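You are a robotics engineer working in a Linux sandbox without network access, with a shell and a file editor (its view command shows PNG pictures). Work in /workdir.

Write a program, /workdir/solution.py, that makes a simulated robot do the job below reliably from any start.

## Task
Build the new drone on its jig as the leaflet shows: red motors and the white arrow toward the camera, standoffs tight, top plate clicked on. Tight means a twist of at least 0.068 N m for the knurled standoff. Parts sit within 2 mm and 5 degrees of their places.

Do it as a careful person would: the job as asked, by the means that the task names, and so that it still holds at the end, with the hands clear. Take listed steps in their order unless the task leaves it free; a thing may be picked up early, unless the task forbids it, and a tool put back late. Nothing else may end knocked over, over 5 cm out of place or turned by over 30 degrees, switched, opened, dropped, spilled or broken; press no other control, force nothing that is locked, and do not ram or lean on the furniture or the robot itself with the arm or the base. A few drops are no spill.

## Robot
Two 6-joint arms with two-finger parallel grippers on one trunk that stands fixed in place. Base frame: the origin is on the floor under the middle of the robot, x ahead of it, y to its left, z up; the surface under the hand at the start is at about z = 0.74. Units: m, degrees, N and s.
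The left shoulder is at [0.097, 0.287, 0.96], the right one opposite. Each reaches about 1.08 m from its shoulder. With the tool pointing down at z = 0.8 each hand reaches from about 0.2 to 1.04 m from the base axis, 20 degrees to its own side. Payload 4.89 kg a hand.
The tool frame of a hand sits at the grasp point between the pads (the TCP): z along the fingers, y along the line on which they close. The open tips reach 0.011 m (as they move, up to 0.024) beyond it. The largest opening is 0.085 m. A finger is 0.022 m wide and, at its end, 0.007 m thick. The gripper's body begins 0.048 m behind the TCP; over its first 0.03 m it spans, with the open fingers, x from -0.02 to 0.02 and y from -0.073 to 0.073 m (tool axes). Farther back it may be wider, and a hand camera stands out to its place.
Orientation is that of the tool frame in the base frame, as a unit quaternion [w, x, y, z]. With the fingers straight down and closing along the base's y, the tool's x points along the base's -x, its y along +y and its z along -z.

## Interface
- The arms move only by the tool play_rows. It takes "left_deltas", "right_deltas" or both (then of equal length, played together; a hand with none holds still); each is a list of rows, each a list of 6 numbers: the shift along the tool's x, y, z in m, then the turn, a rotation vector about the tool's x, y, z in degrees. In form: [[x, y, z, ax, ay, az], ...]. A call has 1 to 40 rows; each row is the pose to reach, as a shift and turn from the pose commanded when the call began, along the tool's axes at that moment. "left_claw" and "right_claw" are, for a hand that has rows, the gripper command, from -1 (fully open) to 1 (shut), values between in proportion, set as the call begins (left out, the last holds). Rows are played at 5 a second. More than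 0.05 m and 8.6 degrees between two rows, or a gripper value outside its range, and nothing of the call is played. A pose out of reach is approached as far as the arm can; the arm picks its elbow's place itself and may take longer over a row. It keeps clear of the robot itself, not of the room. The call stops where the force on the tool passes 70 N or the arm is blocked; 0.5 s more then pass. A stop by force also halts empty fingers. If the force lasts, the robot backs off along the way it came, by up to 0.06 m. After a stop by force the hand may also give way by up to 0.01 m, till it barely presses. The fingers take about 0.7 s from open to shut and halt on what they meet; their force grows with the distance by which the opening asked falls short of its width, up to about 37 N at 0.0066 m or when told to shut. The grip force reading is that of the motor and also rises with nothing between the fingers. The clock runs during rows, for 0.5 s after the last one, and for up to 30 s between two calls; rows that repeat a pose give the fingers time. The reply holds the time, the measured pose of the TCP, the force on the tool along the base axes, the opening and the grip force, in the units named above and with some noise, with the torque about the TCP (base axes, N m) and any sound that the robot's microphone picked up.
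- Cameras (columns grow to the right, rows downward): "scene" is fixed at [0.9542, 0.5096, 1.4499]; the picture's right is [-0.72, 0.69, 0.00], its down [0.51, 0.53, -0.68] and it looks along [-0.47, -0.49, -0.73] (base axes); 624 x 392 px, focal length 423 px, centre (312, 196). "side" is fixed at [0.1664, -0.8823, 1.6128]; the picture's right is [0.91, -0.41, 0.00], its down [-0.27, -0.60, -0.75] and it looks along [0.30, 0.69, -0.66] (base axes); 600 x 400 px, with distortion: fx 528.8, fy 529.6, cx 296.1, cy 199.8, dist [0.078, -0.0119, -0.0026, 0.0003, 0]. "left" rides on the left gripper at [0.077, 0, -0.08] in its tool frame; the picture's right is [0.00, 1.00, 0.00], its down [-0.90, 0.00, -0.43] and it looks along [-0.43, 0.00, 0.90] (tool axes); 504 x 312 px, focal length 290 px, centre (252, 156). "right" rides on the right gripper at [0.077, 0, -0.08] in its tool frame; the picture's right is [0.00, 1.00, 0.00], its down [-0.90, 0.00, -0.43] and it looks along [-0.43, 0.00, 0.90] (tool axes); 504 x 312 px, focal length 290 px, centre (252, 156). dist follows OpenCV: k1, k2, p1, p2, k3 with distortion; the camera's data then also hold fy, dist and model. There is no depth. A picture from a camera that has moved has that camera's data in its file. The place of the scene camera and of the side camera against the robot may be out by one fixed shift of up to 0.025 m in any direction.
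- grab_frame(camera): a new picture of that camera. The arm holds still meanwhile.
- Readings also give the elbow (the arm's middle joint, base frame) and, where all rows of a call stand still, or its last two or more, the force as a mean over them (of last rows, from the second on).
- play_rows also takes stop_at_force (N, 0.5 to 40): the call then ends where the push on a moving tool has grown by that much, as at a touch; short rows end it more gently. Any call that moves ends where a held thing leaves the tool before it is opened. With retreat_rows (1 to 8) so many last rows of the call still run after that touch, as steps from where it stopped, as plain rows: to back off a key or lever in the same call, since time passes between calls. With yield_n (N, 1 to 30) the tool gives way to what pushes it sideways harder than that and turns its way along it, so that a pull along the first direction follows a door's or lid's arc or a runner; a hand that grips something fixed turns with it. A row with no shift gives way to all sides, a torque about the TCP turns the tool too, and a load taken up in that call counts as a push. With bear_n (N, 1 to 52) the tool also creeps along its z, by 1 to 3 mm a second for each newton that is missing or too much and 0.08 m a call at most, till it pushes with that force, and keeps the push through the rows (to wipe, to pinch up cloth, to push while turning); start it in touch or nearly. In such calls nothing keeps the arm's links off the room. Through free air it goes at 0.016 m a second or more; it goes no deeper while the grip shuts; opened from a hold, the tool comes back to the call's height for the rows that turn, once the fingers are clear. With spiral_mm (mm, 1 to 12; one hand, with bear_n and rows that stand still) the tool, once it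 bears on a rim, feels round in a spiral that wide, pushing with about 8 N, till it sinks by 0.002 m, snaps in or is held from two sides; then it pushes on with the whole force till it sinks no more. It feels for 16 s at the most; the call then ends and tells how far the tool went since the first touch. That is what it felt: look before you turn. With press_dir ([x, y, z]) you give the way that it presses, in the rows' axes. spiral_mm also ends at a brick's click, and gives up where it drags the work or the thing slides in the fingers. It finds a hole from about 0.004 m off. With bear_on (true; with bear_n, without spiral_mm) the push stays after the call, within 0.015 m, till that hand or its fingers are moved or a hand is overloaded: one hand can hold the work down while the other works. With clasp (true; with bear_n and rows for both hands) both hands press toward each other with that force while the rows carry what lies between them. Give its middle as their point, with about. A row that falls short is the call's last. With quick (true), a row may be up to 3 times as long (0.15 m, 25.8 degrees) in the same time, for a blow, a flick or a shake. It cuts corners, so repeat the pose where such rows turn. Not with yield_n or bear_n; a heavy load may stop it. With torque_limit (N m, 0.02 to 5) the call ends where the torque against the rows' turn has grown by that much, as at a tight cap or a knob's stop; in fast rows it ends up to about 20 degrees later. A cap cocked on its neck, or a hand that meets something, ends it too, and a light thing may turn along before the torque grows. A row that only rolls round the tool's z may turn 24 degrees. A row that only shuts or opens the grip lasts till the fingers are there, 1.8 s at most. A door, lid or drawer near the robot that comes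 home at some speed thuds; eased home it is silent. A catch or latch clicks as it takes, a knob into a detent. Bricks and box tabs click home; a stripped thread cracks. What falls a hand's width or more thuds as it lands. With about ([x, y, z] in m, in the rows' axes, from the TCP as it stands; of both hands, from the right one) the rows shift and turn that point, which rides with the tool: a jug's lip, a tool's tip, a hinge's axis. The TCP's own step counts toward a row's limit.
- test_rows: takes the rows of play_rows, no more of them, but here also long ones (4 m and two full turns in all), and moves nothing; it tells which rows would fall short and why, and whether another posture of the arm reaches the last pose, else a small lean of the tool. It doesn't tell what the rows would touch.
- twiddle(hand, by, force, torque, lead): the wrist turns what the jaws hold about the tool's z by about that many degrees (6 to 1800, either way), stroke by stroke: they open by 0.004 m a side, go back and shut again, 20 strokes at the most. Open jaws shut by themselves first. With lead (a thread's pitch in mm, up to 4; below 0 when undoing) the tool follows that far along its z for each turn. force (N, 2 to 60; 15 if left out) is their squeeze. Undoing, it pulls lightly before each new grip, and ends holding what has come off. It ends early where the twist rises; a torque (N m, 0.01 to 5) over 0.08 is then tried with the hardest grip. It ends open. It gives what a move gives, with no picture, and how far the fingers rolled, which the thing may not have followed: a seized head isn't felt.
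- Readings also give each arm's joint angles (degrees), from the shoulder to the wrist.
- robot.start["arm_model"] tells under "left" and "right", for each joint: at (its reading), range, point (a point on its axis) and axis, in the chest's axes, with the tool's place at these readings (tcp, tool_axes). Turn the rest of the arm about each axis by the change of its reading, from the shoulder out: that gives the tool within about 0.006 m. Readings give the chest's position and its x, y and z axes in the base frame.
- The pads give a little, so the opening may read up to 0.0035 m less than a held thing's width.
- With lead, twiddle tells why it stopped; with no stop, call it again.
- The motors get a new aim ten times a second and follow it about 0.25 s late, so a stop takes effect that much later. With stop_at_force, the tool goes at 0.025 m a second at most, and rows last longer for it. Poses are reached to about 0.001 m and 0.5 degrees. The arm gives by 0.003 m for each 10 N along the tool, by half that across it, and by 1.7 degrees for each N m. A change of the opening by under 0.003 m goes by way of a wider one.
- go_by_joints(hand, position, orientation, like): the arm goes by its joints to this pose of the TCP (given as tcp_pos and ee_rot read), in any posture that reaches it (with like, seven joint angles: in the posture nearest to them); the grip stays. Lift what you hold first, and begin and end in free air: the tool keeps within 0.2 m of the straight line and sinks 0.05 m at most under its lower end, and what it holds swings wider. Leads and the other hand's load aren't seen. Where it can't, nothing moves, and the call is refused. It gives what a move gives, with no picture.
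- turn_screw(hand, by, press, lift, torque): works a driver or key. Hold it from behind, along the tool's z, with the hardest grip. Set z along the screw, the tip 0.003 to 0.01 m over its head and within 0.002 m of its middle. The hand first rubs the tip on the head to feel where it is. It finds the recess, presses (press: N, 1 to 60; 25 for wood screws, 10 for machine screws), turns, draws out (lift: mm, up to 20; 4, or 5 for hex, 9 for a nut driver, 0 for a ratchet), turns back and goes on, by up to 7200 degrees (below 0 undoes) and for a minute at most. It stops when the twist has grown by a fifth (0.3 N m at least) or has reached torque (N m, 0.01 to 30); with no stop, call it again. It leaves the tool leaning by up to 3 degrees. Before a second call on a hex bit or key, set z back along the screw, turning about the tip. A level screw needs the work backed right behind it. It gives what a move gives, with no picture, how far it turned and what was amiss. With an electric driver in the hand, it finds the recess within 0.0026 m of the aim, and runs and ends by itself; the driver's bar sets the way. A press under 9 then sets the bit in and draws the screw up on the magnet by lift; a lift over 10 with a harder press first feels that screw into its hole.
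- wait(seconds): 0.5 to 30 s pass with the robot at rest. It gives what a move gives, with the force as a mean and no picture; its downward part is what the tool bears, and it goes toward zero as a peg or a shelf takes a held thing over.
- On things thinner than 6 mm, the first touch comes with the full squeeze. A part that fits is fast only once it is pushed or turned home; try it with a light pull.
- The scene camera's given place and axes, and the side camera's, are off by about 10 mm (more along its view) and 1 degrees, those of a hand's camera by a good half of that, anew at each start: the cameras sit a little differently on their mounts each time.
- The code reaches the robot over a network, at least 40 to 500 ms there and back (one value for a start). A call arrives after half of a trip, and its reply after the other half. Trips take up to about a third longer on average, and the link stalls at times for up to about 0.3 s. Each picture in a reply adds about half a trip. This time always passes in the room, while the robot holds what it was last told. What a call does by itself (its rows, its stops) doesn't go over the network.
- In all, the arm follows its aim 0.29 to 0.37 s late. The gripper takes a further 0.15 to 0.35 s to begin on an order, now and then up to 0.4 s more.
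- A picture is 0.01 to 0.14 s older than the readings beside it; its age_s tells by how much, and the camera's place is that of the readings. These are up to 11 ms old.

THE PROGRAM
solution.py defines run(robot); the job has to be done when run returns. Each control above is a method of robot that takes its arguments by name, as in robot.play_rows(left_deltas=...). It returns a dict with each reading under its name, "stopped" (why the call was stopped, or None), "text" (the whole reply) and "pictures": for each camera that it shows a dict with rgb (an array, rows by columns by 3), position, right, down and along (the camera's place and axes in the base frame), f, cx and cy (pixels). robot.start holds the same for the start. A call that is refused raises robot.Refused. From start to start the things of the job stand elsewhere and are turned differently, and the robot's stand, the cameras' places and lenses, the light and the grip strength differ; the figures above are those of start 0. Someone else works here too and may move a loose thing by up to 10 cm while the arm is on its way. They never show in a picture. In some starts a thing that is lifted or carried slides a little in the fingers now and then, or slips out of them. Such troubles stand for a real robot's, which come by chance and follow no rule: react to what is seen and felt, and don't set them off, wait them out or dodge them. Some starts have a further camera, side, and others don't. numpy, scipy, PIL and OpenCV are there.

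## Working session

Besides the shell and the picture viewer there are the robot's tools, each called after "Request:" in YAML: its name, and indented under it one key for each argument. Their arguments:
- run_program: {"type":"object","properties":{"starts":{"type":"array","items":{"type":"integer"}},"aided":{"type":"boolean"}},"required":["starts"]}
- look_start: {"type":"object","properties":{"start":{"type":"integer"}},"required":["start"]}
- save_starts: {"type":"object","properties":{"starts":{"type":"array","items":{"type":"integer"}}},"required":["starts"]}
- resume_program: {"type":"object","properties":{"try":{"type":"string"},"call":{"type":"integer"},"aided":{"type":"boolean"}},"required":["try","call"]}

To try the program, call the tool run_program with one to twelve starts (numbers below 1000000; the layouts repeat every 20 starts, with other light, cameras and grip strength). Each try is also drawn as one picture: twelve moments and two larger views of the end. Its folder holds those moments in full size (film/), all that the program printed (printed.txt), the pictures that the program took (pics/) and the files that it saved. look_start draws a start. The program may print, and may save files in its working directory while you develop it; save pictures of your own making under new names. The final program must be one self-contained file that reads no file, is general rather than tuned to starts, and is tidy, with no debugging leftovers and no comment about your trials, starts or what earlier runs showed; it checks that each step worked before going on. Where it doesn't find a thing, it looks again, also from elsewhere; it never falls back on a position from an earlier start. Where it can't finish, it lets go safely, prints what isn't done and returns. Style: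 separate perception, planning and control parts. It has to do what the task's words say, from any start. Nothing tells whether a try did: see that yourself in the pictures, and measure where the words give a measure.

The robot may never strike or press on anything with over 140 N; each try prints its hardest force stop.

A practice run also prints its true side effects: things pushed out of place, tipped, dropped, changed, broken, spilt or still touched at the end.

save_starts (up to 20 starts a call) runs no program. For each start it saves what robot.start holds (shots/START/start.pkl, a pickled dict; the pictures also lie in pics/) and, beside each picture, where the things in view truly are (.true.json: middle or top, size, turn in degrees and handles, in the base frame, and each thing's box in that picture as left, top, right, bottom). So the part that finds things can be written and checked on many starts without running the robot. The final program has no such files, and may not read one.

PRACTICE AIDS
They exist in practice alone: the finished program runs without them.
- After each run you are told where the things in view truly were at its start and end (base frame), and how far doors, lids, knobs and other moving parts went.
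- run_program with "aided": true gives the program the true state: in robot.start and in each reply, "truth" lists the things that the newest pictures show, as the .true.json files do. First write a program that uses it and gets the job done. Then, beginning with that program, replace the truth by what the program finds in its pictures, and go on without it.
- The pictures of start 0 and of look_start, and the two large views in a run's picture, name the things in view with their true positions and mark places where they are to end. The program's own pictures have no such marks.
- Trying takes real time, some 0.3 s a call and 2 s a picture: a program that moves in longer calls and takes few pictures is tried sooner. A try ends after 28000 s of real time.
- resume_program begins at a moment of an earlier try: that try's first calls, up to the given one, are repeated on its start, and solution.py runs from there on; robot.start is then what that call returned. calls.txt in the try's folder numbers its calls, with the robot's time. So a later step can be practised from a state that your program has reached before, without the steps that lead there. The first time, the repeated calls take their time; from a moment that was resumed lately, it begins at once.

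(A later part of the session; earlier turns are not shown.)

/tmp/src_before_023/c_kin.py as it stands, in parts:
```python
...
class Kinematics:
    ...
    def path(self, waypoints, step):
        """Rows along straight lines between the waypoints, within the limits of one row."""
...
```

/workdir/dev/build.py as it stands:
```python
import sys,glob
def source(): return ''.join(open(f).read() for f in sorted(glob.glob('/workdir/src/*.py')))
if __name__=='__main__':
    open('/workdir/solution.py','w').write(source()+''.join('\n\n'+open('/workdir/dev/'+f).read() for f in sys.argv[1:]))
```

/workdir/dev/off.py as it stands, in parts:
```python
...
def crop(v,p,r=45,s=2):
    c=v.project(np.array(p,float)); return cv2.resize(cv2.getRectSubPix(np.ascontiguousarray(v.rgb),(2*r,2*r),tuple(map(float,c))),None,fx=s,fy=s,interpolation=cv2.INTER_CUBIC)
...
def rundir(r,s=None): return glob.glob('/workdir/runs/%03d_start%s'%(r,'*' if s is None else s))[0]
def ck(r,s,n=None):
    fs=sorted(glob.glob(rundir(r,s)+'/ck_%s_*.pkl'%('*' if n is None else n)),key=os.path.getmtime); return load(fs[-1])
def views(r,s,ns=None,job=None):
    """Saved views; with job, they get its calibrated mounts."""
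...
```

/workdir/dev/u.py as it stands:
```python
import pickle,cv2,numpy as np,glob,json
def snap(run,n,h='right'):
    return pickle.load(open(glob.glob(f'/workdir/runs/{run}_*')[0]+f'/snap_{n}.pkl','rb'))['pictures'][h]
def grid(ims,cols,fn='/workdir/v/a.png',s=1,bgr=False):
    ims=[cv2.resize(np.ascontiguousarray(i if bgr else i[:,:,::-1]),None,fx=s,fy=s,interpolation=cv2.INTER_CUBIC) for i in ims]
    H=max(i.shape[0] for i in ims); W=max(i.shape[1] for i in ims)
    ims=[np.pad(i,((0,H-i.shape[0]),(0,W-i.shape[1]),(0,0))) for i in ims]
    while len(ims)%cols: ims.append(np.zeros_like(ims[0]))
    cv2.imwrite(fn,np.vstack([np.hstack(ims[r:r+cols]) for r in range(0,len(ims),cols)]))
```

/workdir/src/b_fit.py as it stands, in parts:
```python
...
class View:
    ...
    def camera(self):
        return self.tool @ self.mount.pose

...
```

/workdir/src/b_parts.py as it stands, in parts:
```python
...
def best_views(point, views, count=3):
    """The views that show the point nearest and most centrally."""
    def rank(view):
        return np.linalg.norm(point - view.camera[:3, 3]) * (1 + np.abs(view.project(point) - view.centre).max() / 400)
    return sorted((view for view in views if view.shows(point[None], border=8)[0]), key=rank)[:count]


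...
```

Request:
run_program:
  starts: [72,73,74,75,76,77,78,79,82,87,88,91]

```text
start 72: the program ran to its end; ended at 1155 s after 570 calls; force stops 0; side effects: none; picture: runs/023_start72/film.png
truly, at the start (base frame, m): bottom plate middle [0.474, 0.156, 0.76], turned -109.0 degrees; red motor arm middle [0.524, -0.169, 0.76], turned 162.0 degrees; red motor arm middle [0.73, 0.307, 0.76], turned 162.0 degrees; blue motor arm middle [0.661, 0.097, 0.76], turned -151.0 degrees; blue motor arm middle [0.709, -0.265, 0.76], turned 52.0 degrees; clamp plate middle [0.505, -0.281, 0.759], turned -29.0 degrees; flight controller middle [0.475, -0.082, 0.745], turned -167.0 degrees; knurled standoff middle [0.657, 0.246, 0.752], turned -179.0 degrees; knurled standoff middle [0.415, -0.284, 0.752], turned -175.0 degrees; knurled standoff middle [0.683, -0.061, 0.76], turned -81.0 degrees; knurled standoff middle [0.762, 0.11, 0.752], turned -101.0 degrees; top plate middle [0.611, -0.293, 0.751], turned 174.0 degrees; camera box middle [0.556, 0.325, 0.75], turned -85.0 degrees; brown flat box right side middle [0.605, 0.443, 0.741], turned to -0.0 degrees (shut 90.0, open 0.0); brown flat box right back ear middle [0.7, 0.443, 0.741], turned to 0.0 degrees (shut 90.0, open 0.0); brown flat box right front ear middle [0.508, 0.443, 0.741], turned to -0.0 degrees (shut 90.0, open 0.0)
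truly, at the end (base frame, m): bottom plate middle [0.57, 0.109, 0.754], turned 81.0 degrees; red motor arm middle [0.524, -0.169, 0.76], turned 162.0 degrees; red motor arm middle [0.73, 0.307, 0.76], turned 162.0 degrees; blue motor arm middle [0.661, 0.098, 0.76], turned -152.0 degrees; blue motor arm middle [0.75, -0.278, 0.76], turned 31.0 degrees; clamp plate middle [0.505, -0.281, 0.759], turned -29.0 degrees; flight controller middle [0.475, -0.082, 0.745], turned -167.0 degrees; knurled standoff middle [0.657, 0.246, 0.752], turned -179.0 degrees; knurled standoff middle [0.415, -0.284, 0.752], turned -175.0 degrees; knurled standoff middle [0.67, -0.201, 0.752], turned -80.0 degrees; knurled standoff middle [0.762, 0.11, 0.752], turned -101.0 degrees; top plate middle [0.611, -0.293, 0.751], turned 174.0 degrees; brown flat box inner wall middle [0.453, 0.55, 0.741], turned to -0.0 degrees (shut 90.0, open 0.0); brown flat box wall top middle [0.481, 0.55, 0.741], turned to -0.0 degrees (shut 90.0, open 0.0); brown flat box front wall middle [0.509, 0.55, 0.741], turned to -0.0 degrees (shut 90.0, open 0.0); brown flat box right front ear middle [0.508, 0.443, 0.741], turned to -0.0 degrees (shut 90.0, open 0.0)
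truly, parts that move: brown flat box right side turns from 90 (shut) to 0 (open) degrees: -0 at the start, -0 to -0 on the way, -0 at the end; brown flat box right back ear turns from 90 (shut) to 0 (open) degrees: 0 at the start, 0 to 0 on the way, 0 at the end; brown flat box right front ear turns from 90 (shut) to 0 (open) degrees: -0 at the start, -0 to -0 on the way, -0 at the end; brown flat box inner wall turns from 90 (shut) to 0 (open) degrees: -0 at the start, -0 to -0 on the way, -0 at the end; brown flat box wall top turns from 90 (shut) to 0 (open) degrees: -0 at the start, -0 to -0 on the way, -0 at the end; brown flat box front wall turns from 90 (shut) to 0 (open) degrees: -0 at the start, -0 to -0 on the way, -0 at the end; brown flat box right lid wing turns from 90 (shut) to 0 (open) degrees: 0 at the start, 0 to 0 on the way, 0 at the end

start 73: the program ran to its end; ended at 1633 s after 660 calls; force stops 0; side effects: none; picture: runs/023_start73/film.png
truly, at the start (base frame, m): bottom plate middle [0.795, 0.254, 0.752], turned 95.0 degrees; red motor arm middle [0.534, -0.209, 0.76], turned -155.0 degrees; red motor arm middle [0.829, 0.004, 0.76], turned 81.0 degrees; blue motor arm middle [0.487, 0.165, 0.76], turned -78.0 degrees; blue motor arm middle [0.822, -0.243, 0.76], turned 89.0 degrees; clamp plate middle [0.522, -0.112, 0.747], turned 108.0 degrees; flight controller middle [0.659, -0.316, 0.745], turned 35.0 degrees; knurled standoff middle [0.802, 0.142, 0.752], turned -64.0 degrees; knurled standoff middle [0.671, 0.154, 0.752], turned 177.0 degrees; knurled standoff middle [0.557, 0.134, 0.752], turned -143.0 degrees; knurled standoff middle [0.843, -0.162, 0.752], turned -150.0 degrees; top plate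 middle [0.738, -0.231, 0.751], turned -110.0 degrees; camera box middle [0.606, 0.325, 0.75], turned -85.0 degrees; brown flat box right side middle [0.655, 0.443, 0.741], turned to -0.0 degrees (shut 90.0, open 0.0); brown flat box right back ear middle [0.75, 0.443, 0.741], turned to 0.0 degrees (shut 90.0, open 0.0); brown flat box right front ear middle [0.558, 0.443, 0.741], turned to -0.0 degrees (shut 90.0, open 0.0)
truly, at the end (base frame, m): bottom plate middle [0.696, -0.051, 0.776], turned -90.0 degrees; red motor arm middle [0.649, -0.098, 0.787], turned -135.0 degrees; red motor arm middle [0.649, -0.003, 0.787], turned 135.0 degrees; blue motor arm middle [0.744, -0.098, 0.787], turned -45.0 degrees; blue motor arm middle [0.744, -0.003, 0.787], turned 45.0 degrees; clamp plate middle [0.697, -0.05, 0.779], turned 90.0 degrees; flight controller middle [0.697, -0.05, 0.781], turned -90.0 degrees; knurled standoff middle [0.676, -0.072, 0.786], turned -42.0 degrees; knurled standoff middle [0.676, -0.029, 0.786], turned 118.0 degrees; knurled standoff middle [0.718, -0.071, 0.786], turned 152.0 degrees; knurled standoff middle [0.718, -0.029, 0.786], turned -127.0 degrees; top plate middle [0.697, -0.05, 0.803], turned -90.0 degrees; brown flat box inner wall middle [0.503, 0.55, 0.741], turned to -0.0 degrees (shut 90.0, open 0.0); brown flat box wall top middle [0.531, 0.55, 0.741], turned to -0.0 degrees (shut 90.0, open 0.0); brown flat box front wall middle [0.559, 0.55, 0.741], turned to -0.0 degrees (shut 90.0, open 0.0); brown flat box right front ear middle [0.558, 0.443, 0.741], turned to -0.0 degrees (shut 90.0, open 0.0)
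truly, parts that move: brown flat box right side turns from 90 (shut) to 0 (open) degrees: -0 at the start, -0 to -0 on the way, -0 at the end; brown flat box right back ear turns from 90 (shut) to 0 (open) degrees: 0 at the start, 0 to 0 on the way, 0 at the end; brown flat box right front ear turns from 90 (shut) to 0 (open) degrees: -0 at the start, -0 to -0 on the way, -0 at the end; brown flat box inner wall turns from 90 (shut) to 0 (open) degrees: -0 at the start, -0 to -0 on the way, -0 at the end; brown flat box wall top turns from 90 (shut) to 0 (open) degrees: -0 at the start, -0 to -0 on the way, -0 at the end; brown flat box front wall turns from 90 (shut) to 0 (open) degrees: -0 at the start, -0 to -0 on the way, -0 at the end; brown flat box right lid wing turns from 90 (shut) to 0 (open) degrees: 0 at the start, 0 to 0 on the way, 0 at the end; brown flat box lid turns from 90 (shut) to 0 (open) degrees: 0 at the start, 0 to 0 on the way, 0 at the end

start 74: the program ran to its end; ended at 2344 s after 956 calls; force stops 0; side effects: none; picture: runs/023_start74/film.png
truly, at the start (base frame, m): bottom plate middle [0.5, 0.315, 0.762], turned 116.0 degrees; red motor arm middle [0.657, -0.113, 0.76], turned 82.0 degrees; red motor arm middle [0.731, 0.38, 0.76], turned -172.0 degrees; blue motor arm middle [0.694, 0.245, 0.76], turned 138.0 degrees; blue motor arm middle [0.479, -0.069, 0.76], turned -119.0 degrees; clamp plate middle [0.576, -0.138, 0.747], turned -172.0 degrees; flight controller middle [0.588, -0.073, 0.745], turned 35.0 degrees; knurled standoff middle [0.783, 0.074, 0.752], turned 72.0 degrees; knurled standoff middle [0.547, 0.168, 0.745], turned -2.0 degrees; knurled standoff middle [0.513, 0.039, 0.752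], turned 32.0 degrees; knurled standoff middle [0.778, -0.002, 0.752], turned -25.0 degrees; top plate middle [0.751, -0.159, 0.751], turned 12.0 degrees; camera box middle [0.556, 0.425, 0.75], turned -85.0 degrees; drone leaflet middle [0.952, -0.001, 0.873], turned -100.0 degrees; brown flat box right front ear middle [0.508, 0.543, 0.741], turned to -0.0 degrees (shut 90.0, open 0.0); brown flat box right side middle [0.605, 0.543, 0.741], turned to -0.0 degrees (shut 90.0, open 0.0)
truly, at the end (base frame, m): bottom plate middle [0.645, 0.05, 0.776], turned -90.0 degrees; red motor arm middle [0.598, 0.098, 0.787], turned 135.0 degrees; red motor arm middle [0.598, 0.003, 0.787], turned -135.0 degrees; blue motor arm middle [0.693, 0.098, 0.787], turned 45.0 degrees; blue motor arm middle [0.693, 0.003, 0.787], turned -45.0 degrees; clamp plate middle [0.646, 0.05, 0.779], turned 180.0 degrees; flight controller middle [0.636, -0.034, 0.753], turned -173.0 degrees; knurled standoff middle [0.667, 0.071, 0.786], turned 98.0 degrees; knurled standoff middle [0.667, 0.029, 0.786], turned -43.0 degrees; knurled standoff middle [0.625, 0.071, 0.786], turned -23.0 degrees; knurled standoff middle [0.625, 0.029, 0.786], turned -3.0 degrees; top plate middle [0.751, -0.159, 0.751], turned 12.0 degrees; brown flat box right front ear middle [0.508, 0.543, 0.741], turned to -0.0 degrees (shut 90.0, open 0.0); brown flat box inner wall middle [0.452, 0.65, 0.741], turned to -0.0 degrees (shut 90.0, open 0.0); brown flat box wall top middle [0.48, 0.65, 0.741], turned to -0.0 degrees (shut 90.0, open 0.0); camera box middle [0.556, 0.425, 0.75], turned -85.0 degrees
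truly, parts that move: brown flat box right front ear turns from 90 (shut) to 0 (open) degrees: -0 at the start, -0 to -0 on the way, -0 at the end; brown flat box right side turns from 90 (shut) to 0 (open) degrees: -0 at the start, -0 to -0 on the way, -0 at the end; brown flat box inner wall turns from 90 (shut) to 0 (open) degrees: -0 at the start, -0 to -0 on the way, -0 at the end; brown flat box wall top turns from 90 (shut) to 0 (open) degrees: -0 at the start, -0 to -0 on the way, -0 at the end; brown flat box right back ear turns from 90 (shut) to 0 (open) degrees: 0 at the start, 0 to 0 on the way, 0 at the end; brown flat box right lid wing turns from 90 (shut) to 0 (open) degrees: 0 at the start, 0 to 0 on the way, 0 at the end

start 75: the program ran to its end; ended at 425 s after 217 calls; force stops 0; side effects: none; picture: runs/023_start75/film.png
truly, at the start (base frame, m): bottom plate middle [0.434, 0.122, 0.755], turned -172.0 degrees; red motor arm middle [0.676, -0.26, 0.76], turned -90.0 degrees; red motor arm middle [0.824, 0.239, 0.76], turned 173.0 degrees; blue motor arm middle [0.708, 0.126, 0.76], turned 50.0 degrees; blue motor arm middle [0.764, -0.266, 0.76], turned -65.0 degrees; clamp plate middle [0.477, -0.029, 0.76], turned -82.0 degrees; flight controller middle [0.436, -0.156, 0.745], turned 52.0 degrees; knurled standoff middle [0.582, -0.088, 0.76], turned 74.0 degrees; knurled standoff middle [0.53, -0.17, 0.752], turned 77.0 degrees; knurled standoff middle [0.786, -0.098, 0.752], turned 123.0 degrees; knurled standoff middle [0.48, -0.135, 0.752], turned 142.0 degrees; top plate middle [0.6, -0.204, 0.751], turned 177.0 degrees; camera box middle [0.556, 0.325, 0.75], turned -85.0 degrees; brown flat box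 right back ear middle [0.7, 0.443, 0.741], turned to 0.0 degrees (shut 90.0, open 0.0); brown flat box right side middle [0.605, 0.443, 0.741], turned to -0.0 degrees (shut 90.0, open 0.0); brown flat box right lid wing middle [0.796, 0.453, 0.741], turned to 0.0 degrees (shut 90.0, open 0.0)
truly, at the end (base frame, m): bottom plate middle [0.641, -0.05, 0.779], turned -90.0 degrees; red motor arm middle [0.676, -0.26, 0.76], turned -90.0 degrees; red motor arm middle [0.824, 0.239, 0.76], turned 173.0 degrees; blue motor arm middle [0.708, 0.126, 0.76], turned 50.0 degrees; blue motor arm middle [0.764, -0.266, 0.76], turned -65.0 degrees; clamp plate middle [0.477, -0.029, 0.76], turned -82.0 degrees; flight controller middle [0.436, -0.156, 0.745], turned 52.0 degrees; knurled standoff middle [0.521, -0.231, 0.752], turned 74.0 degrees; knurled standoff middle [0.53, -0.17, 0.752], turned 77.0 degrees; knurled standoff middle [0.786, -0.098, 0.752], turned 123.0 degrees; knurled standoff middle [0.48, -0.135, 0.752], turned 142.0 degrees; top plate middle [0.6, -0.204, 0.751], turned 177.0 degrees; brown flat box inner wall middle [0.453, 0.55, 0.741], turned to -0.0 degrees (shut 90.0, open 0.0); brown flat box wall top middle [0.481, 0.55, 0.741], turned to -0.0 degrees (shut 90.0, open 0.0); brown flat box front wall middle [0.509, 0.55, 0.741], turned to -0.0 degrees (shut 90.0, open 0.0); brown flat box right front ear middle [0.508, 0.443, 0.741], turned to -0.0 degrees (shut 90.0, open 0.0)
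truly, parts that move: brown flat box right back ear turns from 90 (shut) to 0 (open) degrees: 0 at the start, 0 to 0 on the way, 0 at the end; brown flat box right side turns from 90 (shut) to 0 (open) degrees: -0 at the start, -0 to -0 on the way, -0 at the end; brown flat box right lid wing turns from 90 (shut) to 0 (open) degrees: 0 at the start, 0 to 0 on the way, 0 at the end; brown flat box inner wall turns from 90 (shut) to 0 (open) degrees: -0 at the start, -0 to -0 on the way, -0 at the end; brown flat box wall top turns from 90 (shut) to 0 (open) degrees: -0 at the start, -0 to -0 on the way, -0 at the end; brown flat box front wall turns from 90 (shut) to 0 (open) degrees: -0 at the start, -0 to -0 on the way, -0 at the end; brown flat box right front ear turns from 90 (shut) to 0 (open) degrees: -0 at the start, -0 to -0 on the way, -0 at the end

start 76: the program ran to its end; ended at 180 s after 75 calls; force stops 0; side effects: none; picture: runs/023_start76/film.png
truly, at the start (base frame, m): bottom plate middle [0.494, 0.194, 0.76], turned 171.0 degrees; red motor arm middle [0.598, -0.073, 0.76], turned 2.0 degrees; red motor arm middle [0.762, 0.263, 0.76], turned 94.0 degrees; blue motor arm middle [0.415, 0.016, 0.76], turned -93.0 degrees; blue motor arm middle [0.79, -0.099, 0.76], turned 94.0 degrees; clamp plate middle [0.493, 0.018, 0.751], turned 143.0 degrees; flight controller middle [0.541, -0.184, 0.745], turned -1.0 degrees; knurled standoff middle [0.734, 0.015, 0.76], turned -69.0 degrees; knurled standoff middle [0.621, 0.366, 0.752], turned 47.0 degrees; knurled standoff middle [0.605, 0.237, 0.752], turned 49.0 degrees; knurled standoff middle [0.768, 0.004, 0.752], turned 94.0 degrees; top plate middle [0.686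, -0.183, 0.751], turned 175.0 degrees; camera box middle [0.556, 0.425, 0.75], turned -85.0 degrees; brown flat box right back ear middle [0.7, 0.543, 0.741], turned to 0.0 degrees (shut 90.0, open 0.0); brown flat box right side middle [0.605, 0.543, 0.741], turned to -0.0 degrees (shut 90.0, open 0.0); brown flat box right lid wing middle [0.796, 0.553, 0.741], turned to 0.0 degrees (shut 90.0, open 0.0)
truly, at the end (base frame, m): bottom plate middle [0.494, 0.194, 0.76], turned 171.0 degrees; red motor arm middle [0.598, -0.073, 0.76], turned 2.0 degrees; red motor arm middle [0.762, 0.263, 0.76], turned 94.0 degrees; blue motor arm middle [0.415, 0.016, 0.76], turned -93.0 degrees; blue motor arm middle [0.79, -0.099, 0.76], turned 94.0 degrees; clamp plate middle [0.493, 0.018, 0.751], turned 143.0 degrees; flight controller middle [0.541, -0.184, 0.745], turned -1.0 degrees; knurled standoff middle [0.731, -0.102, 0.752], turned -69.0 degrees; knurled standoff middle [0.621, 0.366, 0.752], turned 47.0 degrees; knurled standoff middle [0.605, 0.237, 0.752], turned 49.0 degrees; knurled standoff middle [0.768, 0.004, 0.752], turned 94.0 degrees; top plate middle [0.686, -0.183, 0.751], turned 175.0 degrees; brown flat box right front ear middle [0.508, 0.543, 0.741], turned to -0.0 degrees (shut 90.0, open 0.0); brown flat box inner wall middle [0.453, 0.65, 0.741], turned to -0.0 degrees (shut 90.0, open 0.0); brown flat box wall top middle [0.481, 0.65, 0.741], turned to -0.0 degrees (shut 90.0, open 0.0); camera box middle [0.556, 0.425, 0.75], turned -85.0 degrees
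truly, parts that move: brown flat box right back ear turns from 90 (shut) to 0 (open) degrees: 0 at the start, 0 to 0 on the way, 0 at the end; brown flat box right side turns from 90 (shut) to 0 (open) degrees: -0 at the start, -0 to -0 on the way, -0 at the end; brown flat box right lid wing turns from 90 (shut) to 0 (open) degrees: 0 at the start, 0 to 0 on the way, 0 at the end; brown flat box right front ear turns from 90 (shut) to 0 (open) degrees: -0 at the start, -0 to -0 on the way, -0 at the end; brown flat box inner wall turns from 90 (shut) to 0 (open) degrees: -0 at the start, -0 to -0 on the way, -0 at the end; brown flat box wall top turns from 90 (shut) to 0 (open) degrees: -0 at the start, -0 to -0 on the way, -0 at the end

start 77: the program ran to its end; ended at 1423 s after 537 calls; force stops 0; side effects: none; picture: runs/023_start77/film.png
truly, at the start (base frame, m): bottom plate middle [0.381, 0.271, 0.765], turned 64.0 degrees; red motor arm middle [0.348, -0.236, 0.76], turned 68.0 degrees; red motor arm middle [0.541, 0.261, 0.76], turned 69.0 degrees; blue motor arm middle [0.705, 0.335, 0.76], turned -122.0 degrees; blue motor arm middle [0.697, -0.086, 0.76], turned -100.0 degrees; clamp plate middle [0.338, -0.122, 0.747], turned 75.0 degrees; flight controller middle [0.454, -0.137, 0.745], turned 80.0 degrees; knurled standoff middle [0.542, -0.134, 0.752], turned 49.0 degrees; knurled standoff middle [0.333, 0.073, 0.752], turned 6.0 degrees; knurled standoff middle [0.483, 0.038, 0.76], turned -45.0 degrees; knurled standoff middle [0.444, 0.149, 0.752], turned 21.0 degrees; top plate middle [0.539, -0.227, 0.751], turned -143.0 degrees; camera box middle [0.456, 0.375, 0.75], turned -85.0 degrees; brown flat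 box right back ear middle [0.6, 0.493, 0.741], turned to 0.0 degrees (shut 90.0, open 0.0); brown flat box right side middle [0.505, 0.493, 0.741], turned to -0.0 degrees (shut 90.0, open 0.0); brown flat box right lid wing middle [0.696, 0.503, 0.741], turned to 0.0 degrees (shut 90.0, open 0.0)
truly, at the end (base frame, m): bottom plate middle [0.546, 0.0, 0.776], turned -90.0 degrees; red motor arm middle [0.499, -0.047, 0.787], turned -135.0 degrees; red motor arm middle [0.499, 0.048, 0.787], turned 135.0 degrees; blue motor arm middle [0.593, 0.048, 0.787], turned 45.0 degrees; blue motor arm middle [0.594, -0.048, 0.787], turned -45.0 degrees; clamp plate middle [0.546, 0.0, 0.779], turned 89.0 degrees; flight controller middle [0.546, 0.0, 0.781], turned -91.0 degrees; knurled standoff middle [0.525, -0.021, 0.786], turned 69.0 degrees; knurled standoff middle [0.567, -0.021, 0.786], turned -45.0 degrees; knurled standoff middle [0.568, 0.021, 0.786], turned -22.0 degrees; knurled standoff middle [0.526, 0.021, 0.786], turned -40.0 degrees; top plate middle [0.546, 0.0, 0.803], turned -90.0 degrees; brown flat box right front ear middle [0.408, 0.493, 0.741], turned to -0.0 degrees (shut 90.0, open 0.0); brown flat box front wall middle [0.409, 0.6, 0.741], turned to -0.0 degrees (shut 90.0, open 0.0); brown flat box wall top middle [0.381, 0.6, 0.741], turned to -0.0 degrees (shut 90.0, open 0.0); brown flat box inner wall middle [0.353, 0.6, 0.741], turned to -0.0 degrees (shut 90.0, open 0.0)
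truly, parts that move: brown flat box right back ear turns from 90 (shut) to 0 (open) degrees: 0 at the start, 0 to 0 on the way, 0 at the end; brown flat box right side turns from 90 (shut) to 0 (open) degrees: -0 at the start, -0 to -0 on the way, -0 at the end; brown flat box right lid wing turns from 90 (shut) to 0 (open) degrees: 0 at the start, 0 to 0 on the way, 0 at the end; brown flat box right front ear turns from 90 (shut) to 0 (open) degrees: -0 at the start, -0 to -0 on the way, -0 at the end; brown flat box front wall turns from 90 (shut) to 0 (open) degrees: -0 at the start, -0 to -0 on the way, -0 at the end; brown flat box wall top turns from 90 (shut) to 0 (open) degrees: -0 at the start, -0 to -0 on the way, -0 at the end; brown flat box inner wall turns from 90 (shut) to 0 (open) degrees: -0 at the start, -0 to -0 on the way, -0 at the end

start 78: the program ran to its end; ended at 1358 s after 539 calls; force stops 0; side effects: none; picture: runs/023_start78/film.png
truly, at the start (base frame, m): bottom plate middle [0.459, 0.167, 0.761], turned 175.0 degrees; red motor arm middle [0.65, -0.245, 0.76], turned -145.0 degrees; red motor arm middle [0.768, 0.017, 0.76], turned -84.0 degrees; blue motor arm middle [0.664, 0.149, 0.76], turned -111.0 degrees; blue motor arm middle [0.761, -0.312, 0.76], turned -69.0 degrees; clamp plate middle [0.509, -0.269, 0.747], turned -103.0 degrees; flight controller middle [0.43, 0.108, 0.745], turned 146.0 degrees; knurled standoff middle [0.775, -0.134, 0.752], turned 109.0 degrees; knurled standoff middle [0.443, -0.221, 0.752], turned -136.0 degrees; knurled standoff middle [0.577, -0.072, 0.76], turned 128.0 degrees; knurled standoff middle [0.438, -0.168, 0.752], turned 58.0 degrees; top plate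 middle [0.593, -0.384, 0.751], turned -136.0 degrees; brown flat box right side middle [0.605, 0.393, 0.741], turned to -0.0 degrees (shut 90.0, open 0.0); brown flat box right back ear middle [0.7, 0.393, 0.741], turned to 0.0 degrees (shut 90.0, open 0.0); camera box middle [0.556, 0.275, 0.75], turned -85.0 degrees; brown flat box middle [0.605, 0.5, 0.741], turned -90.0 degrees
truly, at the end (base frame, m): bottom plate middle [0.646, -0.1, 0.776], turned -90.0 degrees; red motor arm middle [0.598, -0.052, 0.787], turned 135.0 degrees; red motor arm middle [0.599, -0.147, 0.787], turned -135.0 degrees; blue motor arm middle [0.693, -0.147, 0.787], turned -45.0 degrees; blue motor arm middle [0.693, -0.052, 0.787], turned 45.0 degrees; clamp plate middle [0.646, -0.099, 0.779], turned -90.0 degrees; flight controller middle [0.646, -0.099, 0.781], turned -90.0 degrees; knurled standoff middle [0.625, -0.121, 0.786], turned 133.0 degrees; knurled standoff middle [0.667, -0.079, 0.786], turned -111.0 degrees; knurled standoff middle [0.667, -0.121, 0.786], turned 71.0 degrees; knurled standoff middle [0.625, -0.079, 0.786], turned 1.0 degrees; top plate middle [0.646, -0.1, 0.803], turned -90.0 degrees; brown flat box inner wall middle [0.453, 0.5, 0.741], turned to -0.0 degrees (shut 90.0, open 0.0); brown flat box wall top middle [0.481, 0.5, 0.741], turned to -0.0 degrees (shut 90.0, open 0.0); brown flat box front wall middle [0.509, 0.5, 0.741], turned to -0.0 degrees (shut 90.0, open 0.0); brown flat box left front ear middle [0.508, 0.607, 0.741], turned to -0.0 degrees (shut 90.0, open 0.0)
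truly, parts that move: brown flat box right side turns from 90 (shut) to 0 (open) degrees: -0 at the start, -0 to -0 on the way, -0 at the end; brown flat box right back ear turns from 90 (shut) to 0 (open) degrees: 0 at the start, 0 to 0 on the way, 0 at the end; brown flat box inner wall turns from 90 (shut) to 0 (open) degrees: -0 at the start, -0 to -0 on the way, -0 at the end; brown flat box wall top turns from 90 (shut) to 0 (open) degrees: -0 at the start, -0 to -0 on the way, -0 at the end; brown flat box front wall turns from 90 (shut) to 0 (open) degrees: -0 at the start, -0 to -0 on the way, -0 at the end; brown flat box left front ear turns from 90 (shut) to 0 (open) degrees: -0 at the start, -0 to -0 on the way, -0 at the end; brown flat box right front ear turns from 90 (shut) to 0 (open) degrees: -0 at the start, -0 to -0 on the way, -0 at the end; brown flat box right lid wing turns from 90 (shut) to 0 (open) degrees: 0 at the start, 0 to 0 on the way, 0 at the end

start 79: the program ran to its end; ended at 2045 s after 898 calls; force stops 0; side effects: none; picture: runs/023_start79/film.png
truly, at the start (base frame, m): bottom plate middle [0.334, 0.227, 0.752], turned -177.0 degrees; red motor arm middle [0.52, -0.228, 0.76], turned -179.0 degrees; red motor arm middle [0.469, 0.149, 0.76], turned 31.0 degrees; blue motor arm middle [0.721, 0.337, 0.76], turned -105.0 degrees; blue motor arm middle [0.59, 0.212, 0.76], turned 108.0 degrees; clamp plate middle [0.361, -0.129, 0.758], turned 18.0 degrees; knurled standoff middle [0.394, -0.056, 0.752], turned -115.0 degrees; knurled standoff middle [0.419, 0.069, 0.752], turned 102.0 degrees; knurled standoff middle [0.318, 0.032, 0.752], turned -128.0 degrees; knurled standoff middle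 [0.429, -0.287, 0.752], turned 177.0 degrees; top plate middle [0.649, -0.143, 0.752], turned -146.0 degrees; camera box middle [0.456, 0.375, 0.75], turned -85.0 degrees; drone leaflet middle [0.828, -0.01, 0.873], turned -90.0 degrees; brown flat box right side middle [0.505, 0.493, 0.741], turned to -0.0 degrees (shut 90.0, open 0.0); brown flat box right back ear middle [0.6, 0.493, 0.741], turned to 0.0 degrees (shut 90.0, open 0.0); brown flat box right front ear middle [0.408, 0.493, 0.741], turned to -0.0 degrees (shut 90.0, open 0.0)
truly, at the end (base frame, m): bottom plate middle [0.546, -0.001, 0.776], turned -90.0 degrees; red motor arm middle [0.499, -0.048, 0.787], turned -135.0 degrees; red motor arm middle [0.499, 0.047, 0.787], turned 135.0 degrees; blue motor arm middle [0.594, 0.047, 0.787], turned 45.0 degrees; blue motor arm middle [0.594, -0.048, 0.787], turned -45.0 degrees; clamp plate middle [0.547, 0.0, 0.779], turned 0.0 degrees; knurled standoff middle [0.526, -0.022, 0.786], turned -98.0 degrees; knurled standoff middle [0.526, 0.02, 0.786], turned 43.0 degrees; knurled standoff middle [0.568, -0.022, 0.786], turned 171.0 degrees; knurled standoff middle [0.568, 0.02, 0.786], turned -161.0 degrees; top plate middle [0.547, 0.0, 0.803], turned -90.0 degrees; brown flat box right front ear middle [0.408, 0.493, 0.741], turned to -0.0 degrees (shut 90.0, open 0.0); brown flat box front wall middle [0.409, 0.6, 0.741], turned to -0.0 degrees (shut 90.0, open 0.0); brown flat box wall top middle [0.381, 0.6, 0.741], turned to -0.0 degrees (shut 90.0, open 0.0); brown flat box inner wall middle [0.353, 0.6, 0.741], turned to -0.0 degrees (shut 90.0, open 0.0); brown flat box right side middle [0.505, 0.493, 0.741], turned to -0.0 degrees (shut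 90.0, open 0.0)
truly, parts that move: brown flat box right side turns from 90 (shut) to 0 (open) degrees: -0 at the start, -0 to -0 on the way, -0 at the end; brown flat box right back ear turns from 90 (shut) to 0 (open) degrees: 0 at the start, 0 to 0 on the way, 0 at the end; brown flat box right front ear turns from 90 (shut) to 0 (open) degrees: -0 at the start, -0 to -0 on the way, -0 at the end; brown flat box front wall turns from 90 (shut) to 0 (open) degrees: -0 at the start, -0 to -0 on the way, -0 at the end; brown flat box wall top turns from 90 (shut) to 0 (open) degrees: -0 at the start, -0 to -0 on the way, -0 at the end; brown flat box inner wall turns from 90 (shut) to 0 (open) degrees: -0 at the start, -0 to -0 on the way, -0 at the end; brown flat box right lid wing turns from 90 (shut) to 0 (open) degrees: 0 at the start, 0 to 0 on the way, 0 at the end; brown flat box back wall turns from 90 (shut) to 0 (open) degrees: -0 at the start, -0 to -0 on the way, -0 at the end

start 82: the program ran to its end; ended at 1519 s after 845 calls; force stops 0; side effects: none; picture: runs/023_start82/film.png
truly, at the start (base frame, m): bottom plate middle [0.524, 0.185, 0.764], turned -116.0 degrees; red motor arm middle [0.598, -0.356, 0.76], turned 137.0 degrees; red motor arm middle [0.815, 0.16, 0.76], turned -75.0 degrees; blue motor arm middle [0.707, 0.167, 0.76], turned -95.0 degrees; blue motor arm middle [0.73, -0.278, 0.76], turned -105.0 degrees; clamp plate middle [0.485, -0.272, 0.747], turned -89.0 degrees; flight controller middle [0.568, -0.102, 0.745], turned -80.0 degrees; knurled standoff middle [0.522, -0.15, 0.752], turned 179.0 degrees; knurled standoff middle [0.642, 0.227, 0.752], turned 159.0 degrees; knurled standoff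 middle [0.607, 0.079, 0.752], turned 164.0 degrees; knurled standoff middle [0.657, 0.139, 0.752], turned -19.0 degrees; top plate middle [0.615, -0.2, 0.751], turned -132.0 degrees; camera box middle [0.606, 0.325, 0.75], turned -85.0 degrees; brown flat box right front ear middle [0.558, 0.443, 0.741], turned to -0.0 degrees (shut 90.0, open 0.0); brown flat box right side middle [0.655, 0.443, 0.741], turned to -0.0 degrees (shut 90.0, open 0.0); brown flat box front wall middle [0.559, 0.55, 0.741], turned to -0.0 degrees (shut 90.0, open 0.0)
truly, at the end (base frame, m): bottom plate middle [0.695, -0.05, 0.776], turned -90.0 degrees; red motor arm middle [0.649, -0.003, 0.787], turned 135.0 degrees; red motor arm middle [0.649, -0.097, 0.787], turned -135.0 degrees; blue motor arm middle [0.743, -0.097, 0.787], turned -45.0 degrees; blue motor arm middle [0.743, -0.002, 0.787], turned 45.0 degrees; clamp plate middle [0.507, -0.102, 0.747], turned 51.0 degrees; flight controller middle [0.568, -0.102, 0.745], turned -80.0 degrees; knurled standoff middle [0.522, -0.15, 0.752], turned 180.0 degrees; knurled standoff middle [0.642, 0.227, 0.752], turned 159.0 degrees; knurled standoff middle [0.607, 0.079, 0.752], turned 164.0 degrees; knurled standoff middle [0.657, 0.139, 0.752], turned -19.0 degrees; top plate middle [0.615, -0.2, 0.751], turned -132.0 degrees; brown flat box inner wall middle [0.503, 0.55, 0.741], turned to -0.0 degrees (shut 90.0, open 0.0); brown flat box wall top middle [0.531, 0.55, 0.741], turned to -0.0 degrees (shut 90.0, open 0.0); brown flat box front wall middle [0.559, 0.55, 0.741], turned to -0.0 degrees (shut 90.0, open 0.0); brown flat box right front ear middle [0.558, 0.443, 0.741], turned to -0.0 degrees (shut 90.0, open 0.0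)
truly, parts that move: brown flat box right front ear turns from 90 (shut) to 0 (open) degrees: -0 at the start, -0 to -0 on the way, -0 at the end; brown flat box right side turns from 90 (shut) to 0 (open) degrees: -0 at the start, -0 to -0 on the way, -0 at the end; brown flat box front wall turns from 90 (shut) to 0 (open) degrees: -0 at the start, -0 to -0 on the way, -0 at the end; brown flat box inner wall turns from 90 (shut) to 0 (open) degrees: -0 at the start, -0 to -0 on the way, -0 at the end; brown flat box wall top turns from 90 (shut) to 0 (open) degrees: -0 at the start, -0 to -0 on the way, -0 at the end; brown flat box right back ear turns from 90 (shut) to 0 (open) degrees: 0 at the start, 0 to 0 on the way, 0 at the end; brown flat box right lid wing turns from 90 (shut) to 0 (open) degrees: 0 at the start, 0 to 0 on the way, 0 at the end; brown flat box back wall turns from 90 (shut) to 0 (open) degrees: -0 at the start, -0 to -0 on the way, -0 at the end

start 87: the program ran to its end; ended at 262 s after 120 calls; force stops 0; side effects: none; picture: runs/023_start87/film.png
truly, at the start (base frame, m): bottom plate middle [0.425, 0.289, 0.752], turned 13.0 degrees; red motor arm middle [0.645, -0.233, 0.76], turned -102.0 degrees; red motor arm middle [0.854, 0.267, 0.76], turned 137.0 degrees; blue motor arm middle [0.778, -0.039, 0.76], turned -74.0 degrees; blue motor arm middle [0.752, -0.221, 0.76], turned 88.0 degrees; clamp plate middle [0.623, -0.119, 0.753], turned 147.0 degrees; flight controller middle [0.579, -0.261, 0.745], turned 54.0 degrees; knurled standoff middle [0.694, 0.069, 0.76], turned -71.0 degrees; knurled standoff middle [0.539, 0.149, 0.752], turned 57.0 degrees; knurled standoff middle [0.687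, 0.031, 0.76], turned -57.0 degrees; knurled standoff middle [0.632, 0.215, 0.752], turned -150.0 degrees; top plate middle [0.441, -0.196, 0.751], turned 108.0 degrees; camera box middle [0.556, 0.375, 0.75], turned -85.0 degrees; brown flat box right side middle [0.605, 0.493, 0.741], turned to -0.0 degrees (shut 90.0, open 0.0); brown flat box right back ear middle [0.7, 0.493, 0.741], turned to 0.0 degrees (shut 90.0, open 0.0); brown flat box right front ear middle [0.508, 0.493, 0.741], turned to -0.0 degrees (shut 90.0, open 0.0)
truly, at the end (base frame, m): bottom plate middle [0.617, 0.052, 0.76], turned -78.0 degrees; red motor arm middle [0.645, -0.233, 0.76], turned -102.0 degrees; red motor arm middle [0.854, 0.267, 0.76], turned 137.0 degrees; blue motor arm middle [0.778, -0.039, 0.76], turned -74.0 degrees; blue motor arm middle [0.752, -0.221, 0.76], turned 88.0 degrees; clamp plate middle [0.623, -0.119, 0.753], turned 147.0 degrees; flight controller middle [0.579, -0.261, 0.745], turned 54.0 degrees; knurled standoff middle [0.701, 0.15, 0.752], turned -70.0 degrees; knurled standoff middle [0.539, 0.149, 0.752], turned 57.0 degrees; knurled standoff middle [0.642, 0.151, 0.752], turned -58.0 degrees; knurled standoff middle [0.632, 0.215, 0.752], turned -150.0 degrees; top plate middle [0.441, -0.196, 0.751], turned 108.0 degrees; brown flat box inner wall middle [0.453, 0.6, 0.741], turned to -0.0 degrees (shut 90.0, open 0.0); brown flat box right front ear middle [0.508, 0.493, 0.741], turned to -0.0 degrees (shut 90.0, open 0.0); brown flat box wall top middle [0.481, 0.6, 0.741], turned to -0.0 degrees (shut 90.0, open 0.0); brown flat box front wall middle [0.509, 0.6, 0.741], turned to -0.0 degrees (shut 90.0, open 0.0)
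truly, parts that move: brown flat box right side turns from 90 (shut) to 0 (open) degrees: -0 at the start, -0 to -0 on the way, -0 at the end; brown flat box right back ear turns from 90 (shut) to 0 (open) degrees: 0 at the start, 0 to 0 on the way, 0 at the end; brown flat box right front ear turns from 90 (shut) to 0 (open) degrees: -0 at the start, -0 to -0 on the way, -0 at the end; brown flat box inner wall turns from 90 (shut) to 0 (open) degrees: -0 at the start, -0 to -0 on the way, -0 at the end; brown flat box wall top turns from 90 (shut) to 0 (open) degrees: -0 at the start, -0 to -0 on the way, -0 at the end; brown flat box front wall turns from 90 (shut) to 0 (open) degrees: -0 at the start, -0 to -0 on the way, -0 at the end; brown flat box right lid wing turns from 90 (shut) to 0 (open) degrees: 0 at the start, 0 to 0 on the way, 0 at the end

start 88: the program ran to its end; ended at 1545 s after 1007 calls; force stops 0; side effects: none; picture: runs/023_start88/film.png
truly, at the start (base frame, m): bottom plate middle [0.459, 0.319, 0.762], turned 89.0 degrees; red motor arm middle [0.687, -0.091, 0.76], turned -126.0 degrees; red motor arm middle [0.734, 0.175, 0.76], turned 88.0 degrees; blue motor arm middle [0.57, 0.177, 0.76], turned 1.0 degrees; blue motor arm middle [0.769, -0.184, 0.76], turned -2.0 degrees; clamp plate middle [0.395, -0.07, 0.747], turned -93.0 degrees; flight controller middle [0.46, 0.136, 0.745], turned -156.0 degrees; knurled standoff middle [0.548, 0.053, 0.76], turned 38.0 degrees; knurled standoff middle [0.533, 0.016, 0.76], turned 176.0 degrees; knurled standoff middle [0.67, 0.27, 0.752], turned 63.0 degrees; knurled standoff middle [0.377, 0.07, 0.752], turned 13.0 degrees; top plate middle [0.533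, -0.198, 0.751], turned 27.0 degrees; brown flat box right side middle [0.555, 0.543, 0.741], turned to -0.0 degrees (shut 90.0, open 0.0); brown flat box right front ear middle [0.458, 0.543, 0.741], turned to -0.0 degrees (shut 90.0, open 0.0); camera box middle [0.506, 0.425, 0.75], turned -85.0 degrees; brown flat box middle [0.555, 0.65, 0.741], turned -90.0 degrees
truly, at the end (base frame, m): bottom plate middle [0.596, 0.05, 0.776], turned -90.0 degrees; red motor arm middle [0.548, 0.003, 0.787], turned -135.0 degrees; red motor arm middle [0.548, 0.098, 0.787], turned 135.0 degrees; blue motor arm middle [0.643, 0.098, 0.787], turned 45.0 degrees; blue motor arm middle [0.644, 0.002, 0.787], turned -45.0 degrees; clamp plate middle [0.44, 0.042, 0.75], turned 161.0 degrees; flight controller middle [0.46, 0.136, 0.745], turned -156.0 degrees; knurled standoff middle [0.591, -0.099, 0.752], turned 39.0 degrees; knurled standoff middle [0.532, -0.1, 0.752], turned 176.0 degrees; knurled standoff middle [0.67, 0.27, 0.752], turned 63.0 degrees; knurled standoff middle [0.377, 0.07, 0.752], turned 13.0 degrees; top plate middle [0.533, -0.198, 0.751], turned 27.0 degrees; brown flat box right front ear middle [0.458, 0.543, 0.741], turned to -0.0 degrees (shut 90.0, open 0.0); camera box middle [0.506, 0.425, 0.75], turned -85.0 degrees; brown flat box inner wall middle [0.403, 0.65, 0.741], turned to -0.0 degrees (shut 90.0, open 0.0); brown flat box wall top middle [0.431, 0.65, 0.741], turned to -0.0 degrees (shut 90.0, open 0.0)
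truly, parts that move: brown flat box right side turns from 90 (shut) to 0 (open) degrees: -0 at the start, -0 to -0 on the way, -0 at the end; brown flat box right front ear turns from 90 (shut) to 0 (open) degrees: -0 at the start, -0 to -0 on the way, -0 at the end; brown flat box inner wall turns from 90 (shut) to 0 (open) degrees: -0 at the start, -0 to -0 on the way, -0 at the end; brown flat box wall top turns from 90 (shut) to 0 (open) degrees: -0 at the start, -0 to -0 on the way, -0 at the end; brown flat box right back ear turns from 90 (shut) to 0 (open) degrees: 0 at the start, 0 to 0 on the way, 0 at the end; brown flat box right lid wing turns from 90 (shut) to 0 (open) degrees: 0 at the start, 0 to 0 on the way, 0 at the end

start 91: the program ran to its end; ended at 444 s after 239 calls; force stops 0; side effects: none; picture: runs/023_start91/film.png
truly, at the start (base frame, m): bottom plate middle [0.54, -0.036, 0.758], turned -86.0 degrees; red motor arm middle [0.715, -0.178, 0.76], turned 83.0 degrees; red motor arm middle [0.804, 0.293, 0.76], turned -126.0 degrees; blue motor arm middle [0.78, 0.173, 0.76], turned 29.0 degrees; blue motor arm middle [0.835, -0.171, 0.76], turned 79.0 degrees; clamp plate middle [0.525, -0.152, 0.747], turned -165.0 degrees; flight controller middle [0.609, -0.273, 0.745], turned 25.0 degrees; knurled standoff middle [0.695, 0.025, 0.76], turned 41.0 degrees; knurled standoff middle [0.534, -0.209, 0.752], turned 31.0 degrees; knurled standoff middle [0.545, 0.299, 0.752], turned -180.0 degrees; knurled standoff middle [0.834, 0.03, 0.752], turned 136.0 degrees; top plate middle [0.632, -0.15, 0.751], turned 178.0 degrees; camera box middle [0.606, 0.375, 0.75], turned -85.0 degrees; brown flat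 box right side middle [0.655, 0.493, 0.741], turned to -0.0 degrees (shut 90.0, open 0.0); brown flat box right back ear middle [0.75, 0.494, 0.741], turned to 0.0 degrees (shut 90.0, open 0.0); brown flat box right front ear middle [0.558, 0.493, 0.741], turned to -0.0 degrees (shut 90.0, open 0.0)
truly, at the end (base frame, m): bottom plate middle [0.695, 0.001, 0.776], turned -90.0 degrees; red motor arm middle [0.648, 0.048, 0.787], turned 135.0 degrees; red motor arm middle [0.648, -0.046, 0.787], turned -135.0 degrees; blue motor arm middle [0.757, 0.043, 0.749], turned -1.0 degrees; blue motor arm middle [0.835, -0.171, 0.76], turned 79.0 degrees; clamp plate middle [0.525, -0.152, 0.747], turned -165.0 degrees; flight controller middle [0.609, -0.273, 0.745], turned 25.0 degrees; knurled standoff middle [0.676, 0.15, 0.752], turned 41.0 degrees; knurled standoff middle [0.534, -0.209, 0.752], turned 31.0 degrees; knurled standoff middle [0.545, 0.299, 0.752], turned -180.0 degrees; knurled standoff middle [0.834, 0.03, 0.752], turned 136.0 degrees; top plate middle [0.632, -0.15, 0.751], turned 178.0 degrees; brown flat box inner wall middle [0.502, 0.6, 0.741], turned to -0.0 degrees (shut 90.0, open 0.0); brown flat box wall top middle [0.53, 0.6, 0.741], turned to -0.0 degrees (shut 90.0, open 0.0); brown flat box right front ear middle [0.558, 0.493, 0.741], turned to -0.0 degrees (shut 90.0, open 0.0); brown flat box front wall middle [0.559, 0.6, 0.741], turned to -0.0 degrees (shut 90.0, open 0.0)
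truly, parts that move: brown flat box right side turns from 90 (shut) to 0 (open) degrees: -0 at the start, -0 to -0 on the way, -0 at the end; brown flat box right back ear turns from 90 (shut) to 0 (open) degrees: 0 at the start, 0 to 0 on the way, 0 at the end; brown flat box right front ear turns from 90 (shut) to 0 (open) degrees: -0 at the start, -0 to -0 on the way, -0 at the end; brown flat box inner wall turns from 90 (shut) to 0 (open) degrees: -0 at the start, -0 to -0 on the way, -0 at the end; brown flat box wall top turns from 90 (shut) to 0 (open) degrees: -0 at the start, -0 to -0 on the way, -0 at the end; brown flat box front wall turns from 90 (shut) to 0 (open) degrees: -0 at the start, -0 to -0 on the way, -0 at the end; brown flat box right lid wing turns from 90 (shut) to 0 (open) degrees: 0 at the start, 0 to 0 on the way, 0 at the end
```

```bash
cd /workdir
for d in runs/023_start*; do echo "== $(basename $d) $(grep -E '^END' $d/log.txt)"; grep -E '^(TROUBLE|SEARCH|ENDS|Traceback|[A-Za-z]*Error|REFUSED|FORCED)|^CHECK .*False' $d/log.txt | grep -v "forced drop" | sed 's/  */ /g; s/SEARCH \([a-z]*\).*/S-\1/' | cut -c1-105 | uniq -c | sed 's/^ *1 //; s/^ *//' | head -16 | tr '\n' '|'; echo; done
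```

```text
== 023_start72 END 0
FORCED DROP bottom plate 6 16 [-57.35 69.48 66.87][-7.18 -2.45 5.51]|6 S-bottom|
== 023_start73 END 12
FORCED DROP red motor arm 8 11 [-0.84 -0.57 72.06][-134.83 -0.23 0.02]|S-red|FORCED DROP red motor arm 2 5 [ 0.41 -0.48 71.16][-135.05 -0.15 0.28]|S-red|FORCED DROP red motor arm 1 5 [-0.49 -0.1 72.04][-134.64 0.03 0.06]|S-red|FORCED DROP red motor arm 6 10 [ -41.99 -169.55 53.4 ][-179.97 -3.81 90.08]|S-red|TROUBLE the right hand stopped on its way: stopped in row 8 (right hand): the held thing left the tool; t|S-red|TROUBLE the fingers missed the top plate|
== 023_start74 ENDS True
END 10
TROUBLE the left hand stopped on its way: stopped in row 12 (left hand): the held thing left the tool; th|S-bottom|TROUBLE the left hand stopped on its way: stopped in row 8 (left hand): the held thing left the tool; the|S-red|FORCED DROP blue motor arm 16 19 [ 0.42 0.31 71.31][-44.82 -0.16 0.04]|S-blue|ENDS True|FORCED DROP flight controller 3 7 [ -64.88 -165.19 44.59][119.99 0.04 0.11]|S-flight|TROUBLE the fingers missed the flight controller|FORCED DROP flight controller 11 22 [-30.33 -33.44 85.5 ][30.92 -0.18 -0.11]|5 S-flight|
== 023_start75 END 0
FORCED DROP bottom plate 34 38 [ 0.04 1.02 68.86][ 0.01 -0.1 0.13]|S-bottom|TROUBLE the bottom plate has left the fingers|S-bottom|15 TROUBLE there is no way to grip the bottom plate|
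== 023_start76 END 0
19 TROUBLE there is no way to grip the bottom plate|
== 023_start77 END 12
FORCED DROP red motor arm 10 14 [-0.22 -0.27 72.42][134.89 0.01 0.12]|S-red|FORCED DROP blue motor arm 3 11 [44.3 2.98 65.2 ][-60.57 -0.06 0.27]|S-blue|
== 023_start78 END 12

== 023_start79 END 12
FORCED DROP red motor arm 14 17 [ 0.81 0.19 72.1 ][134.95 0.21 0.39]|S-red|FORCED DROP red motor arm 37 42 [ 0.57 -0.08 71.56][134.65 0.14 -0.02]|S-red|FORCED DROP red motor arm 17 22 [ 2.99 154. 52.32][179.66 0.24 27.9 ]|S-red|FORCED DROP red motor arm 2 16 [ 10.52 -148.87 69.23][179.47 -10.74 -69.06]|S-red|TROUBLE the blue motor arm does not go into its place|S-flight|
== 023_start82 END 5
FORCED DROP red motor arm 14 17 [ 0.37 -0. 72.68][-135.15 0.04 -0.22]|S-red|CHECK blue motor arm False [0.23 0. 0.01]|FORCED DROP blue motor arm 2 5 [-0.15 -0.02 72.61][44.81 -0.23 0. ]|S-blue|FORCED DROP clamp plate 8 18 [-55.32 -48.95 84.1 ][ 0.74 -0.13 0.33]|7 S-clamp|
== 023_start87 END 0
FORCED DROP bottom plate 11 17 [ 0.01 -0.33 69.55][-0.13 -0.16 -0.03]|S-bottom|16 TROUBLE there is no way to grip the bottom plate|
== 023_start88 END 5
FORCED DROP blue motor arm 12 18 [-1.04 1.09 73.41][45.05 0.06 -0.38]|S-blue|FORCED DROP blue motor arm 2 13 [ 46.93 -121.88 69.79][28.26 7.64 2.98]|S-blue|FORCED DROP blue motor arm 5 9 [ 49.83 -258.53 50.79][60.09 -4.12 90.13]|S-blue|FORCED DROP clamp plate 5 16 [-81.54 -48.68 84.6 ][88.81 -0.05 0.16]|8 S-clamp|
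== 023_start91 END 3
FORCED DROP red motor arm 9 19 [37.35 92.21 66.35][-132.37 0.13 -0.05]|S-red|FORCED DROP blue motor arm 6 10 [ 0.08 -0.59 71.76][45.45 -0.35 -0.36]|S-blue|18 TROUBLE there is no way to grip the blue motor arm|
```

```bash
cd /workdir/dev; cat > t40.py <<'E'
from off import *
E={72:(570,109,754),74:(636,-34,753),75:(641,-50,779),76:(494,194,760),82:(507,-102,747),87:(617,52,760),88:(440,42,750),91:(757,43,749)}
out=[]
for s,p in E.items():
    job=ck(23,s); ns=sorted(int(os.path.basename(f)[:-4]) for f in glob.glob(rundir(23,s)+'/v/*.pkl'))[-(45 if s in(72,74,82,88,76) else 7):]
    p=np.array(p,float); B=best_views(p,views(23,s,ns,job),12); r=50 if s in (74,82,88) else 110
    second=max(B,key=lambda v:np.linalg.norm(v.camera[:3,3]-B[0].camera[:3,3]))
    out+=[cv2.resize(crop(v,p,r,1),(330,330),interpolation=cv2.INTER_CUBIC) for v in (B[0],second)]
grid(out,4)
E
python3 t40.py
```

```text
(no output)
```

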